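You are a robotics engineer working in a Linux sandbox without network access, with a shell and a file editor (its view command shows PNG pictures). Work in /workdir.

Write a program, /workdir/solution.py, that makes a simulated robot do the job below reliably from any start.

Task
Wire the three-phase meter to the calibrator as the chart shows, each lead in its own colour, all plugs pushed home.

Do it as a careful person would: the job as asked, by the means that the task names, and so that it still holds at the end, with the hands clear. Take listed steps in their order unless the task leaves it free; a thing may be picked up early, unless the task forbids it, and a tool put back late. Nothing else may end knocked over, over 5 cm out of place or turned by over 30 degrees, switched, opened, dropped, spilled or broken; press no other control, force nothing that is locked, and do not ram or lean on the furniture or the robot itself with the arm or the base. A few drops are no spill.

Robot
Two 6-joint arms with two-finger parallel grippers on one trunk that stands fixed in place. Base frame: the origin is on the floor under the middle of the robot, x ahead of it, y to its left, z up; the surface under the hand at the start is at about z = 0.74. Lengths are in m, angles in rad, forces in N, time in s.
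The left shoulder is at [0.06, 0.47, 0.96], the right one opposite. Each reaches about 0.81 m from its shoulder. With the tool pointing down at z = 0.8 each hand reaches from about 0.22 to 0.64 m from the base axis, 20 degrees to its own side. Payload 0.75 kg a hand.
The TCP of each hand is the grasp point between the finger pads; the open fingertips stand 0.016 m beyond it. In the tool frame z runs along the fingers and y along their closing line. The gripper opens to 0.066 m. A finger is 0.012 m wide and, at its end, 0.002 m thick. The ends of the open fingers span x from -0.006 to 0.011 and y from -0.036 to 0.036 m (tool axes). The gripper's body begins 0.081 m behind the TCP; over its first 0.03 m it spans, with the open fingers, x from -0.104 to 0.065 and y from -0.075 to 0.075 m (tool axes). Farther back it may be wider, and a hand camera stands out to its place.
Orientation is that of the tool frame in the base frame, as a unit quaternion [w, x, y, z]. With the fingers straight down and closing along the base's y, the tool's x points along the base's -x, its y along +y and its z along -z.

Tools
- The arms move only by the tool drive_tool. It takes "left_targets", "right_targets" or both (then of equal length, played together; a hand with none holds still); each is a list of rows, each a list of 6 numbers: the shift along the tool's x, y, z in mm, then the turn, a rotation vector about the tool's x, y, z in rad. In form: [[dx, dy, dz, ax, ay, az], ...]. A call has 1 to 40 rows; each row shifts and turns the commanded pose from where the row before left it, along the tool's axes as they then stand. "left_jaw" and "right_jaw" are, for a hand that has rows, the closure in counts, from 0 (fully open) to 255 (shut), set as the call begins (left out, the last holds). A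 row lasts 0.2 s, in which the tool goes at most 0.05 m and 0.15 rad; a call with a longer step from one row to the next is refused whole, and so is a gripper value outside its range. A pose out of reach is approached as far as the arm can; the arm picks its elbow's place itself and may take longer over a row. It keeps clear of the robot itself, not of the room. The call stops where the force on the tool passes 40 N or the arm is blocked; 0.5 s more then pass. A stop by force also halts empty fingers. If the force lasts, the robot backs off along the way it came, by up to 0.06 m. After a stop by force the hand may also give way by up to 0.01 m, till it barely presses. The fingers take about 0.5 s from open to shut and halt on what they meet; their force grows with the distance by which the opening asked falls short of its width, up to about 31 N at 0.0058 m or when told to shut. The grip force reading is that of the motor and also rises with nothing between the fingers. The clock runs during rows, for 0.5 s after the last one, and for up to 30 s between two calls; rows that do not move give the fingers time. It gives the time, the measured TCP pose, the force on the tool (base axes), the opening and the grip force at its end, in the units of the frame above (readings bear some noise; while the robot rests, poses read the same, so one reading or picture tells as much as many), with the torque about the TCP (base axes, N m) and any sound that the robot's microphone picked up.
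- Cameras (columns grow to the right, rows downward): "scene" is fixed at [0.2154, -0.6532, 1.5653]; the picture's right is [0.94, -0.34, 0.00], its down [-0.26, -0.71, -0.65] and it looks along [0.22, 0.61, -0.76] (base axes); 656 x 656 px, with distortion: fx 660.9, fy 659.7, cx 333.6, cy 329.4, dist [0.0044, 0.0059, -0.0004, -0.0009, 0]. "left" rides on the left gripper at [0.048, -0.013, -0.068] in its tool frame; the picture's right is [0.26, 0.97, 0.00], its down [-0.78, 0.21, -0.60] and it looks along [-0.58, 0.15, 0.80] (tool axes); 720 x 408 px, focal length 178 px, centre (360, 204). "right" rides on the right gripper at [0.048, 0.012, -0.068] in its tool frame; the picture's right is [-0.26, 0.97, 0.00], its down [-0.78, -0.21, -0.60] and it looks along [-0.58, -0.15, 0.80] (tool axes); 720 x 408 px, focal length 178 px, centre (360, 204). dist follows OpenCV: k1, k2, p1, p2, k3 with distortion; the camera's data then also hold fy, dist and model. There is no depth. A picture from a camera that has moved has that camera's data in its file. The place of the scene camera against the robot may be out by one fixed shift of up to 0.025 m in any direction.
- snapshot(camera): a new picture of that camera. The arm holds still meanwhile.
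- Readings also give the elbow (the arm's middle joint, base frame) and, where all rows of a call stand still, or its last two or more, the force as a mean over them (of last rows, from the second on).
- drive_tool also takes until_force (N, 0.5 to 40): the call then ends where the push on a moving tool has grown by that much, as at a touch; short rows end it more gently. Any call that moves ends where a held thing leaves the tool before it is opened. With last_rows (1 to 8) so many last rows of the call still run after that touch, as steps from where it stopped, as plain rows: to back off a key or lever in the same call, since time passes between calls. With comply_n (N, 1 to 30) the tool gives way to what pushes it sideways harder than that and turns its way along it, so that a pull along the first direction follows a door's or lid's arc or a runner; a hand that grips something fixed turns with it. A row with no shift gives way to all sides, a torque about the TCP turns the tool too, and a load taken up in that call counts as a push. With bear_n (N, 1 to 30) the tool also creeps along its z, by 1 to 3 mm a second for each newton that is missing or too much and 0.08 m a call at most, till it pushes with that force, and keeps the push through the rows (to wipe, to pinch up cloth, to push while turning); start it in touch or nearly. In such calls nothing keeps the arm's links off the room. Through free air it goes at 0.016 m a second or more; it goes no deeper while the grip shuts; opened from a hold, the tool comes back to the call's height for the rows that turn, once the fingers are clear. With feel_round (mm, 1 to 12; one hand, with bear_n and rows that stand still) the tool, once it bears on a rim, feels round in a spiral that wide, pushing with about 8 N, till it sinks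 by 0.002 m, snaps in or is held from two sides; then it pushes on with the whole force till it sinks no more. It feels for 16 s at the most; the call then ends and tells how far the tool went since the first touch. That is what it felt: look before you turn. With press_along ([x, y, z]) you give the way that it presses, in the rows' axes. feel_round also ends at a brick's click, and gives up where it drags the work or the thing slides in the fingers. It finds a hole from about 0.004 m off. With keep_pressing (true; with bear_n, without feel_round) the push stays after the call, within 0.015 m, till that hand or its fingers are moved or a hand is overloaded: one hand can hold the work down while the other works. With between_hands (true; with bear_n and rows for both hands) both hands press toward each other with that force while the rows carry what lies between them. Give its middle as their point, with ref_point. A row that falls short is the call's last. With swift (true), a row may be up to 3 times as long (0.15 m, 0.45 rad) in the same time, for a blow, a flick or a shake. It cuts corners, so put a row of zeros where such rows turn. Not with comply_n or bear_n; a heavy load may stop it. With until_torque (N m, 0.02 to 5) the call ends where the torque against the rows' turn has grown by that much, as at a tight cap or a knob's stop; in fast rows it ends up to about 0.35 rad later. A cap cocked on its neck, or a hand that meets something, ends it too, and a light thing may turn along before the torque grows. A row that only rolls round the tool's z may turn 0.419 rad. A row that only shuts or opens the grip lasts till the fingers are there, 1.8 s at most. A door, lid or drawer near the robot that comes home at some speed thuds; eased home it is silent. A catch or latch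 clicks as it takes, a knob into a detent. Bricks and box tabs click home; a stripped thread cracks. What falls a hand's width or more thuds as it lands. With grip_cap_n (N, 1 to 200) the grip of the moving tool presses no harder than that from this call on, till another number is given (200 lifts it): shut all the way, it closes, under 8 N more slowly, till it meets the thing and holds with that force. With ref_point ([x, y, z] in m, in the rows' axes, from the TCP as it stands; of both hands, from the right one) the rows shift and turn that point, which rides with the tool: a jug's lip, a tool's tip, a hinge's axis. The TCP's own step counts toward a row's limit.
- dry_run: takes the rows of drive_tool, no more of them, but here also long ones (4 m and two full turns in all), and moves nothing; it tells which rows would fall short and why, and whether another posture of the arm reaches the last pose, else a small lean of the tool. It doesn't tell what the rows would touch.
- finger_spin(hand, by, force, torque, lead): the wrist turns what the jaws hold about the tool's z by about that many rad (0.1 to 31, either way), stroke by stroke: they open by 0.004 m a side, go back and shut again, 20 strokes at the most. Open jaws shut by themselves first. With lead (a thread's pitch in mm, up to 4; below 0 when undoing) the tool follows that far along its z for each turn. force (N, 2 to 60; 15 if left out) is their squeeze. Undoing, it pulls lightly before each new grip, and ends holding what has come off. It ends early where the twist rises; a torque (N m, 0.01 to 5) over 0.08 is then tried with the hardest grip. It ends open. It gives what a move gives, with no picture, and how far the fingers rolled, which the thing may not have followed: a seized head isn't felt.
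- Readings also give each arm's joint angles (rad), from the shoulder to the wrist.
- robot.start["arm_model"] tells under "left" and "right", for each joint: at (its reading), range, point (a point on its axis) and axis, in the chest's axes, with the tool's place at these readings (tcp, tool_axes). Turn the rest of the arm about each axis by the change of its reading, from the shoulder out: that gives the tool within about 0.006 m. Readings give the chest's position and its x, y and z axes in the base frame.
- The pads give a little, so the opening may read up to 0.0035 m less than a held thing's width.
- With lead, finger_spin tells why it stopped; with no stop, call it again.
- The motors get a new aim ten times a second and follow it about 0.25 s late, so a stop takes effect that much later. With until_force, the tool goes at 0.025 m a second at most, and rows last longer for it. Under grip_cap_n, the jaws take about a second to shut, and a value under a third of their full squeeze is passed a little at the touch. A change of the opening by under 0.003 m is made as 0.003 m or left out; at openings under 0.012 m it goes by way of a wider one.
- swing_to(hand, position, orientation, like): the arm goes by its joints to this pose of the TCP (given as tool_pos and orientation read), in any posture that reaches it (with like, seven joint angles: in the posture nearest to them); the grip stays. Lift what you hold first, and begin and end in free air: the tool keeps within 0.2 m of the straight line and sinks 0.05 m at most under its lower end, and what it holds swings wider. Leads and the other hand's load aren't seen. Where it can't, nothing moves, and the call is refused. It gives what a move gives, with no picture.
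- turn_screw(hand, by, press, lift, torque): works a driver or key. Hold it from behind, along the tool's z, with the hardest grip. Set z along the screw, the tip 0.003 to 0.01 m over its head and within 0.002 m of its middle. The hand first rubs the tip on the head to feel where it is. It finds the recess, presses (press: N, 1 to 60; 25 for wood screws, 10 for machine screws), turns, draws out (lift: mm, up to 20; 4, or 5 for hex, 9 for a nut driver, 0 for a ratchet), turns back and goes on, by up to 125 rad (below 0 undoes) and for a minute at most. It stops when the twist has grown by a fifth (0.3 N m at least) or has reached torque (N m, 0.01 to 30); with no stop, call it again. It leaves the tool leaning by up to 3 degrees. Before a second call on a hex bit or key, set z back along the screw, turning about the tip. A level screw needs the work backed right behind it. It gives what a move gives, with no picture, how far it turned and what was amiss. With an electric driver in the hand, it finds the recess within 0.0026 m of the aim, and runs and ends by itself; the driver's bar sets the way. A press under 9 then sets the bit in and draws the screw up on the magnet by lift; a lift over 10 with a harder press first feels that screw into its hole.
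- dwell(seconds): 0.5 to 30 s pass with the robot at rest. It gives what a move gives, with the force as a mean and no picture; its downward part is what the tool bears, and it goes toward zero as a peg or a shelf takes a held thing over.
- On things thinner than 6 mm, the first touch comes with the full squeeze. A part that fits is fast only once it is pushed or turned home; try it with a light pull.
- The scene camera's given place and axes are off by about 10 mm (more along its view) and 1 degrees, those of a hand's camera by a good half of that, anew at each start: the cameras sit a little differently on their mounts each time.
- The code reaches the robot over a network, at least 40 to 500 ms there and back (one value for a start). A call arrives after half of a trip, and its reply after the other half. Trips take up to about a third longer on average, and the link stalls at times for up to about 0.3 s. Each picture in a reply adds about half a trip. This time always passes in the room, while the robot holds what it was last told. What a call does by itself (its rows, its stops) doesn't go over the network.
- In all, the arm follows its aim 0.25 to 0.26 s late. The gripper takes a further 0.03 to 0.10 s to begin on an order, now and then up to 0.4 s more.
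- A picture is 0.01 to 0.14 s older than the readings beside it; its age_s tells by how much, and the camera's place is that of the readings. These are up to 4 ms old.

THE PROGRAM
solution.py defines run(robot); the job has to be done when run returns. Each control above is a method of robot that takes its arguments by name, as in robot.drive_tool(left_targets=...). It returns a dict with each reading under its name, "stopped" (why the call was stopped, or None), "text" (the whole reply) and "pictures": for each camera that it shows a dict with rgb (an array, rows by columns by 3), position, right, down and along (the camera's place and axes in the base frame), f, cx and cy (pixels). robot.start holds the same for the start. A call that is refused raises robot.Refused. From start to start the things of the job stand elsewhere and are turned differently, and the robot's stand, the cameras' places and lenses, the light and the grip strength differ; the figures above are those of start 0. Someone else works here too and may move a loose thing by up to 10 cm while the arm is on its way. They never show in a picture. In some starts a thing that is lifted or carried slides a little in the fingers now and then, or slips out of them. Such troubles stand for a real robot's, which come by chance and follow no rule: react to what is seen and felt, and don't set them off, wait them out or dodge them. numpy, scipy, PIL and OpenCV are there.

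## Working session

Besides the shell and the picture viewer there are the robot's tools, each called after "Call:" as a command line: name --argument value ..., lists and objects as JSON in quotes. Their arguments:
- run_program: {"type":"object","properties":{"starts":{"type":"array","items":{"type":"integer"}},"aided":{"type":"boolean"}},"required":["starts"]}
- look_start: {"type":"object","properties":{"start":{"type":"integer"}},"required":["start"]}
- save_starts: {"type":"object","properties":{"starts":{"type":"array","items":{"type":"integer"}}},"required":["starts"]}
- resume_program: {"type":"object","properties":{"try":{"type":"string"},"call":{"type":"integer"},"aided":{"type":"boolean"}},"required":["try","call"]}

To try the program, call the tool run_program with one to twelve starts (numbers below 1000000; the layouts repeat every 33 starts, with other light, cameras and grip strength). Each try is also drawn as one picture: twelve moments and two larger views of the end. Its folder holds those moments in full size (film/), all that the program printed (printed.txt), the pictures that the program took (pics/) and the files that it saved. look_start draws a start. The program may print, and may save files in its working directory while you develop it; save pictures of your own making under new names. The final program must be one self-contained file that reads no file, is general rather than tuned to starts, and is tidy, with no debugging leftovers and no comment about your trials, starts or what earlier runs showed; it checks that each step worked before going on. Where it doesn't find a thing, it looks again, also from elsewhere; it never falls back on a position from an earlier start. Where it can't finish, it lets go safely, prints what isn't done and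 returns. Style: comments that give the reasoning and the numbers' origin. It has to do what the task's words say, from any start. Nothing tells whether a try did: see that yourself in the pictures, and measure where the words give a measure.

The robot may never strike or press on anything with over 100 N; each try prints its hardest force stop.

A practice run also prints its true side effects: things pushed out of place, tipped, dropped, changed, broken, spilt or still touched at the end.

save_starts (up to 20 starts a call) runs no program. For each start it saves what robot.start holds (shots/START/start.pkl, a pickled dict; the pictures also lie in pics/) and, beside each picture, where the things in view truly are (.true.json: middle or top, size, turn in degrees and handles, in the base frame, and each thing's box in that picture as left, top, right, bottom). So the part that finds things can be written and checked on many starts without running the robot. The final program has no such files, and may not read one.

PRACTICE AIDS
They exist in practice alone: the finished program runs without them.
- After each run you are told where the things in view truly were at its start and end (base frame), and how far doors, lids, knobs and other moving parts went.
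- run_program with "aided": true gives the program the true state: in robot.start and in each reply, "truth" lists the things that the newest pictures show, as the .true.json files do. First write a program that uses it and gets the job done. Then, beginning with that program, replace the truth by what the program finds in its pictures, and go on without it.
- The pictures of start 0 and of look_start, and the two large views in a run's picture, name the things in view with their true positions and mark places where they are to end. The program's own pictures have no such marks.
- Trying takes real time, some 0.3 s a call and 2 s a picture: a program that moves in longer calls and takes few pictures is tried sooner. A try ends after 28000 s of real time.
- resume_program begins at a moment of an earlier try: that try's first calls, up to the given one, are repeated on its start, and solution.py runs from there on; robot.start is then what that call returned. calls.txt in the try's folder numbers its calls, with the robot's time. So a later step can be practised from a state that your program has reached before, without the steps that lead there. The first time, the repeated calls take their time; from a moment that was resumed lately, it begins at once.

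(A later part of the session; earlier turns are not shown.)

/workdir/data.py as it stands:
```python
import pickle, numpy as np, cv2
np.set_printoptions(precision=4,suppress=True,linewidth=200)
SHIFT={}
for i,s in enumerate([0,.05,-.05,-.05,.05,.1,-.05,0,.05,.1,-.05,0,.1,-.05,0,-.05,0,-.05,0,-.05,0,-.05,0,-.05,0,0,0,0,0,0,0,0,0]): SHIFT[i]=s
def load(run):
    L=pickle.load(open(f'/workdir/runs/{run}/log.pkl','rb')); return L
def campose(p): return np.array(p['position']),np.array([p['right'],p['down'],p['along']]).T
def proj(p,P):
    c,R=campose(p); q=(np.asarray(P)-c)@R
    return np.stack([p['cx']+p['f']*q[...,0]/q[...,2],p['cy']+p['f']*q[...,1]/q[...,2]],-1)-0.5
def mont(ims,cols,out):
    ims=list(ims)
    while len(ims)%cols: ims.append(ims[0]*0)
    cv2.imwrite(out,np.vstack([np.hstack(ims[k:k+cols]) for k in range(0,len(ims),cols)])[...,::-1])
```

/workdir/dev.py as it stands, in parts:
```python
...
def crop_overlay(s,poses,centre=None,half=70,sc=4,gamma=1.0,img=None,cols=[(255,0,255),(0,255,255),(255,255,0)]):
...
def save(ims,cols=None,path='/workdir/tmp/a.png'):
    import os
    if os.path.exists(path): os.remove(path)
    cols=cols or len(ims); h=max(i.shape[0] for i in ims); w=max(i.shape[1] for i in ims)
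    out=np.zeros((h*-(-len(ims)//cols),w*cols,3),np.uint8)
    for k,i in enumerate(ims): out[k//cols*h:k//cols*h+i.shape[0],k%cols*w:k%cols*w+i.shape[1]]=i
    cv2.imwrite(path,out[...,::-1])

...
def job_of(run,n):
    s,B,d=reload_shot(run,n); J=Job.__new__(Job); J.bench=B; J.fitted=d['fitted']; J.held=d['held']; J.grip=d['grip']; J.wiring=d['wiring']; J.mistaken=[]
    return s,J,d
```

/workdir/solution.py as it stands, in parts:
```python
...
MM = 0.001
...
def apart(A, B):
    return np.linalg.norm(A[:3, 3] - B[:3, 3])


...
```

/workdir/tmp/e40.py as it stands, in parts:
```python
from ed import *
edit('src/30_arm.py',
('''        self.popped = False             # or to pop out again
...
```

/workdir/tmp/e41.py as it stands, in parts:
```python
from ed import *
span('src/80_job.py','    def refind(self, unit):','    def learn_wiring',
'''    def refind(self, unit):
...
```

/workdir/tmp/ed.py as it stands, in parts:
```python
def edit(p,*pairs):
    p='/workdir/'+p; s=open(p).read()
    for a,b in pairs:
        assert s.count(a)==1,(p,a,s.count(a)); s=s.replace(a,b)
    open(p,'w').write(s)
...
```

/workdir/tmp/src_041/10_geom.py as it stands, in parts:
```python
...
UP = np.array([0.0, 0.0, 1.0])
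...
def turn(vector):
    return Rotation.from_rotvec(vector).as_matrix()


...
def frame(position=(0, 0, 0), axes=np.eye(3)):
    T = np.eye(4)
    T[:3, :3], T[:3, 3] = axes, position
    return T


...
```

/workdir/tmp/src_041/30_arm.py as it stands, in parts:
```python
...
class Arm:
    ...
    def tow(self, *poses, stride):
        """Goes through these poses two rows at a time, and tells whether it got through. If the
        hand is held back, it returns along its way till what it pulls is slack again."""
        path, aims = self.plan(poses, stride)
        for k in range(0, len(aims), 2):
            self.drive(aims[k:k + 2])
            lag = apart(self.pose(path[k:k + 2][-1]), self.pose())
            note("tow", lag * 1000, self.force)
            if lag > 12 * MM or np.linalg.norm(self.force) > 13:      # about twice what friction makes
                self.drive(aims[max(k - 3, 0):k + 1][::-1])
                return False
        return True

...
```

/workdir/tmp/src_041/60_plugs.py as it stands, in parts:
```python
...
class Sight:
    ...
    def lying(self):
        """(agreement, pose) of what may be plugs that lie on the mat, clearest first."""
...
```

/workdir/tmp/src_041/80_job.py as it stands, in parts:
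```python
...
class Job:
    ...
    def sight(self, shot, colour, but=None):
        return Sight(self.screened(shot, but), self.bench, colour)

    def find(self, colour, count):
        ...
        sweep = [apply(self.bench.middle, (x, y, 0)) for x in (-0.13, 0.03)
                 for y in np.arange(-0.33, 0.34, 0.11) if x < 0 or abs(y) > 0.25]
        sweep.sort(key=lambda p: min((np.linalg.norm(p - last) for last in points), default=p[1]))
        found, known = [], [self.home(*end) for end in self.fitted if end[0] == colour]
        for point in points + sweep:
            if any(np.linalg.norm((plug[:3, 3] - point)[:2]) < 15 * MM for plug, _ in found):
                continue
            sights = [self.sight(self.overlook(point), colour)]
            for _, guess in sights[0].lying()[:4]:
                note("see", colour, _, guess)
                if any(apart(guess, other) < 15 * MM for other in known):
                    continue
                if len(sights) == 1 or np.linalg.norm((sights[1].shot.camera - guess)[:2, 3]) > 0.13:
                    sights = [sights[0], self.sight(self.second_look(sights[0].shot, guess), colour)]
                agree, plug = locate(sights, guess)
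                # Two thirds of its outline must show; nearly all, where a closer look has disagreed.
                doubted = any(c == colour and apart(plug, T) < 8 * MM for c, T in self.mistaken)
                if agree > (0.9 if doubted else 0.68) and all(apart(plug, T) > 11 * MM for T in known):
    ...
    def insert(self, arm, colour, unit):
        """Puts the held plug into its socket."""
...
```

```bash
cd /workdir && cat > tmp/o4.py <<'EOF'
import sys; sys.path.insert(0,'/workdir')
from dev import *
run='041_start12285'; ims=[]
for n in (611,613):
    s,J,d=job_of(run,n)
    F=frame((.5044,.0584,.7544),turn(np.radians(88)*UP)); T=frame((.3534,.141,.7558),turn(np.radians(92)*UP))
    ims+= [crop_overlay(s,[F],half=90,sc=4),crop_overlay(s,[T],half=90,sc=4)]
    print([(round(a,2),(p[:3,3]*1000).round()) for a,p in J.sight(s,'black').lying()])
save(ims,2)
EOF
OMP_NUM_THREADS=1 python tmp/o4.py
```

```text
[(np.float64(0.94), array([505.,  59., 754.])), (np.float64(0.93), array([354., 141., 755.])), (np.float64(0.75), array([384.,  28., 754.])), (np.float64(0.65), array([506., 135., 754.])), (np.float64(0.53), array([352., -31., 754.])), (np.float64(0.53), array([370.,  13., 754.])), (np.float64(0.53), array([526., 164., 754.])), (np.float64(0.5), array([390., -35., 754.])), (np.float64(0.5), array([505.,  93., 754.])), (np.float64(0.49), array([357., -21., 754.])), (np.float64(0.47), array([505., 179., 754.])), (np.float64(0.46), array([520., 204., 754.])), (np.float64(0.45), array([365.,  63., 754.])), (np.float64(0.42), array([340., -45., 754.])), (np.float64(0.41), array([344.,  -4., 754.])), (np.float64(0.41), array([277., 371., 754.]))]
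[(np.float64(0.58), array([525.,  44., 754.])), (np.float64(0.5), array([513., 192., 754.])), (np.float64(0.45), array([511., 130., 754.]))]
```

View /workdir/tmp/a.png

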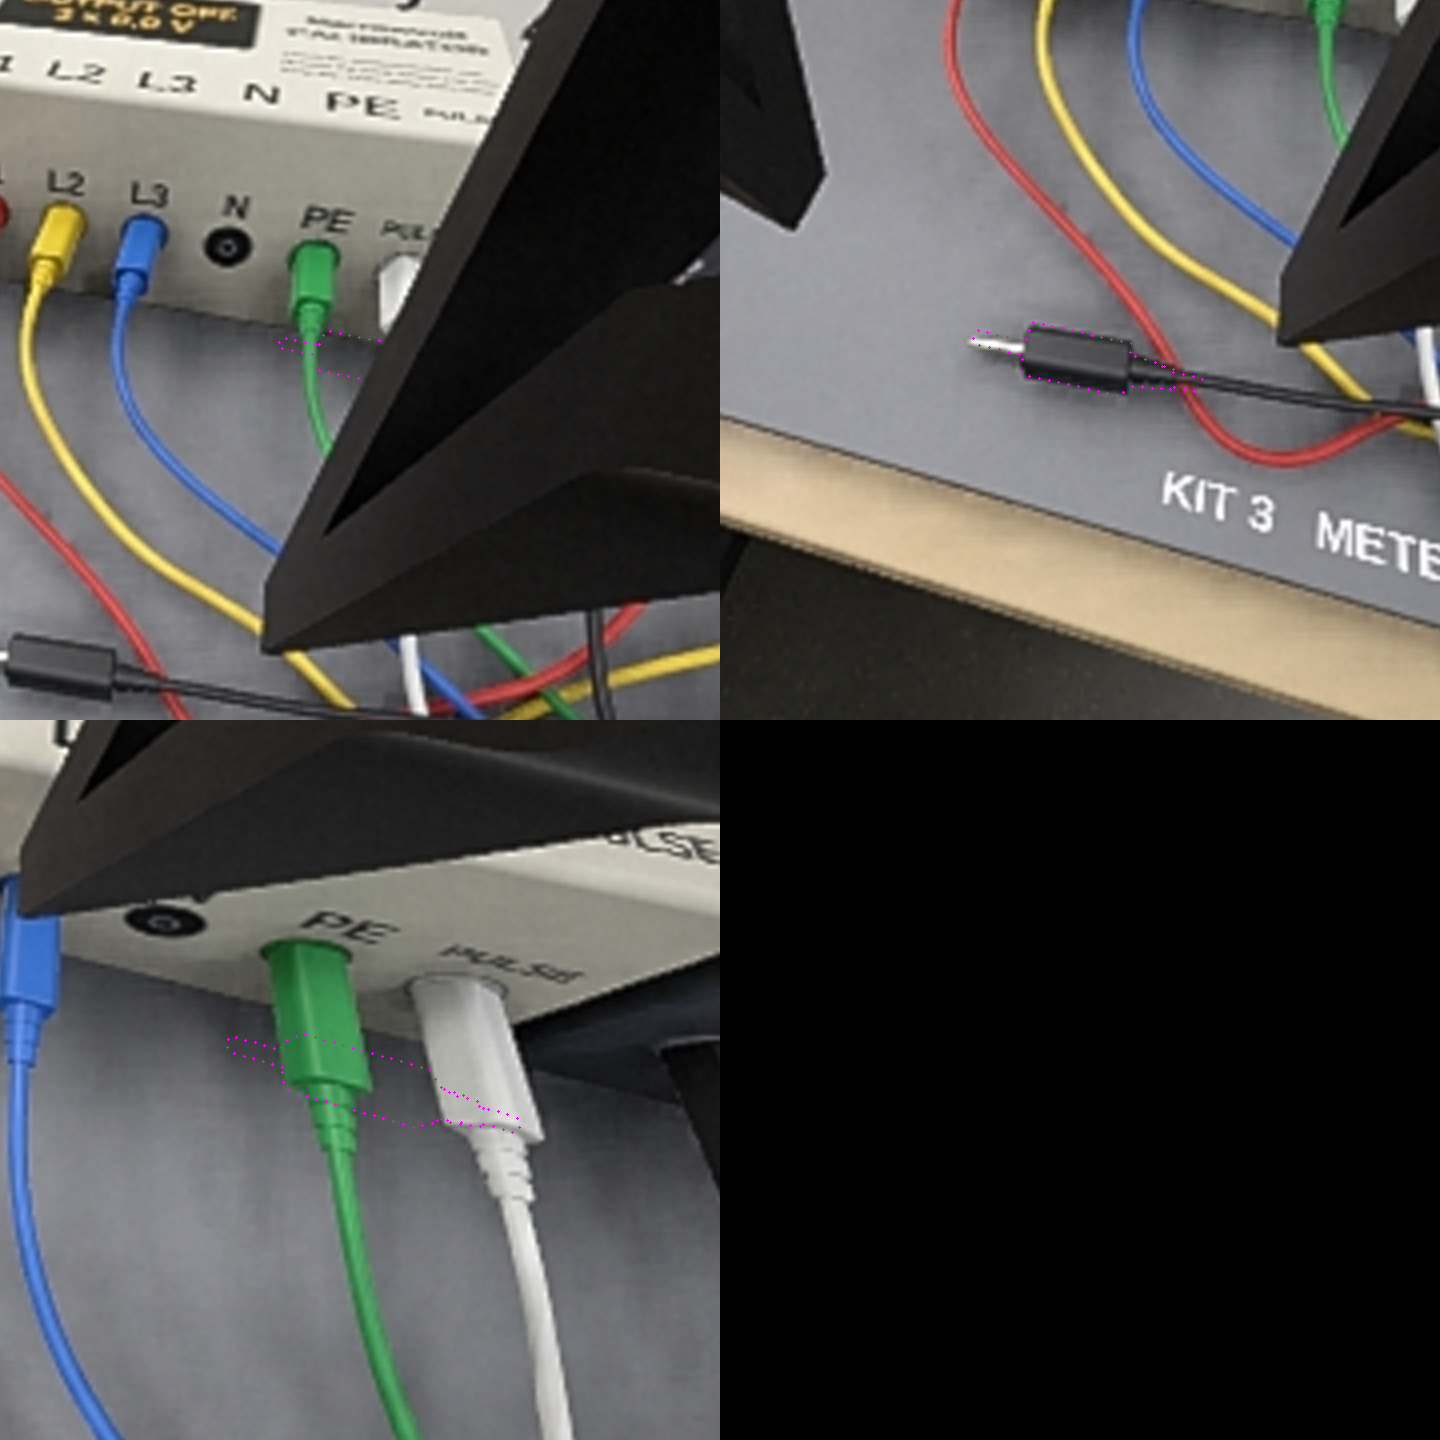

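```bash
cd /workdir/tmp && python - <<'EOF'
from ed import *
edit('src/30_arm.py',
('''            if lag > 12 * MM or np.linalg.norm(self.force) > 13:      # about twice what friction makes
''','''            if lag > 22 * MM or np.linalg.norm(self.force) > 13:      # about twice what friction makes
'''))
edit('src/80_job.py',
('''            for _, guess in sights[0].lying()[:4]:
''','''            # A shadow can pass for a black plug, so each 0.1 m off the point costs 0.1 of agreement.
            guesses = sorted(sights[0].lying(), key=lambda seen: apart(seen[1], frame(point)) - seen[0])
            for _, guess in guesses[:4]:
'''))
EOF
cd .. && ./final.sh && awk 'length>108{print FILENAME": "FNR}' solution.py; python -m pyflakes solution.py 2>&1 | head; diff tmp/final_035.py solution.py
```

```text
1789 solution.py
python3.13: No module named pyflakes
264c264,265
<     images = [np.log(shot.rgb.mean(2) + 30) for shot in shots]
---
>     # The 80 added keeps edges among the fingers' own dark tones from counting like their outline.
>     images = [np.log(shot.rgb.mean(2) + 80) for shot in shots]
273,275c274,291
<     def misfit(mount):
<         return np.concatenate([((shot.pixels(points, mount) - uv) * normal).sum(1)
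<                                for shot, points, normal, uv in seen])
---
>     def refined(shift):
>         """From a shift of the mount: the share of the outline that fits, the errors, the misfit."""
>         def misfit(mount):
>             return np.concatenate([((shot.pixels(points, mount) - uv) * normal).sum(1)
>                                    for shot, points, normal, uv in seen])
> 
>         arm.errors[12:] = np.r_[arm.nominal[:3, :3].T @ shift, 0, 0, 0]
>         for reach in (6, 4, 2, 2):
>             seen, count = [], 0
>             for shot, image in zip(shots, images):
>                 points, normal = tips(shot)
>                 uv = shot.pixels(points, shot.mount)
>                 offset, rise = find_edges(image, uv, normal, reach)
>                 ok, count = rise > 0.09, count + len(rise)
>                 seen.append((shot, points[ok], normal[ok], (uv + offset[:, None] * normal)[ok]))
>             arm.errors[12:] = solve(lambda d: misfit(nudge(arm.nominal, d)) / (reach / 2),
>                                     arm.SPREAD[12:], arm.errors[12:], doubt=0.5)
>         return (np.abs(misfit(arm.mount())) < 0.7).sum() / max(count, 1), arm.errors[12:].copy(), misfit
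286,297c302,309
<     arm.errors[12:15] = arm.nominal[:3, :3].T @ shifts[np.argmax(contrast)]
<     for reach in (6, 4, 2, 2):
<         seen = []
<         for shot, image in zip(shots, images):
<             points, normal = tips(shot)
<             uv = shot.pixels(points, shot.mount)
<             offset, rise = find_edges(image, uv, normal, reach)
<             ok = rise > 0.15
<             seen.append((shot, points[ok], normal[ok], (uv + offset[:, None] * normal)[ok]))
<         arm.errors[12:] = solve(lambda d: misfit(nudge(arm.nominal, d)) / (reach / 2),
<                                 arm.SPREAD[12:], arm.errors[12:], doubt=0.5)
<     if (np.abs(misfit(arm.mount())) < 0.7).sum() < 60:      # ten points for each unknown
---
>     # The fingers are hollow, and a hollow's edge can pass for the outline: several shifts compete.
>     fits = []
>     for _ in range(6):
>         shift = shifts[np.argmax(contrast)]
>         contrast[np.linalg.norm(shifts - shift, axis=1) < 4.5 * MM] = -np.inf
>         fits.append(refined(shift))
>     share, arm.errors[12:], misfit = max(fits, key=first)
>     if share < 0.75:    # before the dark meter, a part of the outline doesn't show
366a379
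>         self.stops = 0                  # how often a motion was cut short
432a446
>                 self.stops += 1
435,438c449,451
<     def move(self, *poses, gap=None, stride=30 * MM, learn=True):
<         """Goes in straight lines through these poses, at most stride a row, and ends slowly, since
<         a quick stop overshoots. Each joint's aim leads by its play in the way that it turns.
<         In free air, where the joints come to rest teaches their sag for the next move."""
---
>     def plan(self, poses, stride):
>         """Joint angles along straight lines through these poses, at most stride a row, and the aims
>         that lead to them: each joint's aim leads by its play in the way that it turns."""
445d457
<         path = np.array(path)
449a462,467
>         return path[1:], aims
> 
>     def move(self, *poses, gap=None, stride=30 * MM, learn=True):
>         """Goes through these poses. In free air, where the joints come to rest teaches their sag
>         for the next move; it counts by under half, as the aim jitters by a millimetre."""
>         path, aims = self.plan(poses, stride)
452c470,482
<             self.sag += 0.45 * (self.q - path[-1])      # under half, as the aim jitters by a millimetre
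---
>             self.sag += 0.45 * (self.q - path[-1])
> 
>     def tow(self, *poses, stride):
>         """Goes through these poses two rows at a time, and tells whether it got through. If the
>         hand is held back, it returns along its way till what it pulls is slack again."""
>         path, aims = self.plan(poses, stride)
>         for k in range(0, len(aims), 2):
>             self.drive(aims[k:k + 2])
>             lag = apart(self.pose(path[k:k + 2][-1]), self.pose())
>             if lag > 22 * MM or np.linalg.norm(self.force) > 13:      # about twice what friction makes
>                 self.drive(aims[max(k - 3, 0):k + 1][::-1])
>                 return False
>         return True
486,487c516,517
<     """Poses a row apart along straight lines; a turn of 1 rad counts as 0.25 m. The rows
<     shrink toward the end by halves, down to 2.5 mm."""
---
>     """Poses a row apart along straight lines; a turn of 1 rad counts as 0.25 m. Since a quick
>     stop overshoots, the rows shrink toward the end by halves, down to 2.5 mm."""
660,662c690,694
<     def track(self, shot, unit):
<         """Follows a unit that has slid a little, by its free rings."""
<         rings = [(number, uv) for seen, number, uv in zip(*self.rings_in(shot, 8 * MM)) if seen == unit]
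---
>     def track(self, shot, unit, dragged=False):
>         """Follows a unit over the mat by its free rings. A push slides it by a millimetre or two;
>         if it was dragged, its rings are sought up to nearly half way to their neighbours."""
>         reach, slide, doubt = (14 * MM, 10 * MM, 30) if dragged else (8 * MM, 2 * MM, 3)
>         rings = [(number, uv) for seen, number, uv in zip(*self.rings_in(shot, reach)) if seen == unit]
670,671c702
<         # It stays on the mat, and a push moves it by a millimetre or two at most.
<         d = solve(lambda d: misfit(d).ravel() / 0.4, [2 * MM, 2 * MM, 0.05 * MM, 0.015])
---
>         d = solve(lambda d: misfit(d).ravel() / 0.4, [slide, slide, 0.05 * MM, slide / 0.13], doubt=doubt)
1112c1143
<         self.errand = None      # and where it is bound, for choose_spot
---
>         self.errand = None      # and where it is bound, for choose_spot; None if it can't go on
1144c1175,1180
<         arm.move(at_least(arm.pose(), z), in_front(arm.pose()), in_front(hand), hand, stride=18 * MM)
---
>         way = at_least(arm.pose(), z), in_front(arm.pose()), in_front(hand), hand
>         if not any(self.held in self.plugged(unit) for unit in UNITS):
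>             arm.move(*way, stride=18 * MM)
>         elif not arm.tow(*way, stride=18 * MM):     # a lead that is plugged in can drag its unit
>             self.errand = None
>             raise Trouble(f"the {self.held} lead is caught")
1162a1199,1202
>     def plugged(self, unit):
>         """The colours of the plugs that are in a unit."""
>         return [colour for colour, where in self.fitted if where == unit]
> 
1211c1251
<         """Looks for a unit anew: while no lead holds it, someone may move it."""
---
>         """Looks for a unit anew, and tells whether it was found."""
1213c1253,1259
<         for arm in sorted(self.arms, key=lambda arm: -arm.side * bench.places[unit][1]):
---
>         arms = sorted(self.arms, key=lambda arm: -arm.side * bench.places[unit][1])
>         if colours := self.plugged(unit):
>             for hand in lookouts(arms[0])[:3]:      # each fit may bring more of its rings within reach
>                 self.travel(arms[0], hand, OPEN)
>                 bench.track(self.screened(arms[0].look()), unit, dragged=True)
>             return any(self.examine(colour, unit) is not None for colour in colours)
>         for arm in arms:
1222,1223c1268,1269
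<                     return
<         print(f"the {UNITS[unit]} doesn't show all its sockets")
---
>                     return True
>         return False
1274c1320,1322
<             for _, guess in sights[0].lying()[:4]:
---
>             # A shadow can pass for a black plug, so each 0.1 m off the point costs 0.1 of agreement.
>             guesses = sorted(sights[0].lying(), key=lambda seen: apart(seen[1], frame(point)) - seen[0])
>             for _, guess in guesses[:4]:
1491c1539
<         False, with the plug still held, if its pin stands on the panel or meets nothing.
---
>         False, with the plug still held, if its pin doesn't get well into the socket.
1496d1543
<         aim = drawn(hand, home, 3 * MM)     # where the snap comes
1505a1553,1555
>             # The snap comes 3 mm before home. Aimed farther ahead than that, the arm, which is
>             # stiffest along its own length, would bear sideways and cock the plug.
>             aim = drawn(hand, home, max(short - 3 * MM, 3 * MM))
1513a1564,1568
>         if not arm.snapped and arm.gap > 3 * MM:        # with under half of its pin in, it would fall
>             arm.relax()
>             self.check_grip(arm.look())
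>             if (inverse(home) @ arm.pose() @ self.grip)[0, 3] < -8 * MM:
>                 return False
1573a1629,1630
>             # Right behind the lead's other socket, the lead would hang down between the fingers.
>             beneath = max(0.03 - abs(other_home[1, 3] - y), 0)
1575c1632,1633
<             spots.append((250 * covered + 150 * drag + 300 * short + 0.2 * abs(yaw - natural), spot))
---
>             cost = 250 * covered + 150 * drag + 300 * short + 1500 * beneath + 0.2 * abs(yaw - natural)
>             spots.append((cost, spot))
1612,1613c1670,1672
<         for unit in set(units) - {unit for _, unit in self.fitted}:
<             self.refind(unit)
---
>         for unit in UNITS:      # someone may move a bare unit, and a caught lead may have dragged either
>             if not self.errand or unit in units and not self.plugged(unit):
>                 self.refind(unit)
1627,1628c1686,1687
<             if not any(free for _, free in self.views(colour, unit)):
<                 print(f"the {colour} socket of the {UNITS[unit]} isn't clearly seen; feeling for it")
---
>             if not (any(free for _, free in self.views(colour, unit)) or self.refind(unit)):
>                 raise Trouble(f"the {UNITS[unit]} isn't to be found")
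1645c1704,1705
<         """After a trouble: a plug that is still held is laid down, and the fingers are drawn up."""
---
>         """After a trouble: a plug that is still held is laid down, and the fingers are drawn up.
>         If its lead is caught, it isn't taken to a better place first."""
1647c1707
<         if self.held and arm.gap > 3 * MM:
---
>         if self.held and self.errand and arm.gap > 3 * MM:
1675a1736,1737
>             if sum(arm.stops for arm in self.arms) > 5:     # going on would only do harm
>                 raise Trouble("the hands keep meeting things where there should be none")
```

```bash
cd /workdir/tmp && python - <<'EOF'
from ed import *
edit('src/30_arm.py',
('''        self.stops = 0                  # how often a motion was cut short
''','''        self.knocks = 0                 # how often a motion was stopped by something in the way
'''),
('''                self.stops += 1
''','''                self.knocks += "held thing" not in reply["stopped"]
'''))
edit('src/80_job.py',
('''            if sum(arm.stops for arm in self.arms) > 5:     # going on would only do harm
''','''            if sum(arm.knocks for arm in self.arms) > 5:    # going on would only do harm
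'''))
EOF
cd .. && ./final.sh && cp solution.py tmp/final_042.py && cp -r src tmp/src_042 && python -c "
print([33*(700+911*n)+m for n,m in enumerate([4,6,10,11,14,15,20,21,5,29,12,1])])"
```

```text
1789 solution.py
[23104, 53169, 83236, 113300, 143366, 173430, 203498, 233562, 263609, 293696, 323742, 353794]
```

```bash
cd /workdir && ls && cmp solution.py tmp/final_042.py && python -c "import ast;ast.parse(open('solution.py').read());print('ok')" && wc -l solution.py && ls runs | tail -20
```

```text
__pycache__
build.sh
data.py
dev.py
final.sh
lib0.py
mont.py
pics
pv.py
runs
shots
solution.py
src
start0
summ.py
tmp
v.py
vis0.py
zoom.py
ok
1789 solution.py
035_start580
035_start664
035_start789
035_start903
036_start137
038_start1234
039_start1234
040_start1234
041_start11062
041_start12285
041_start13510
041_start14735
041_start15963
041_start17168
041_start18393
041_start4950
041_start6172
041_start7394
041_start8616
041_start9839
```

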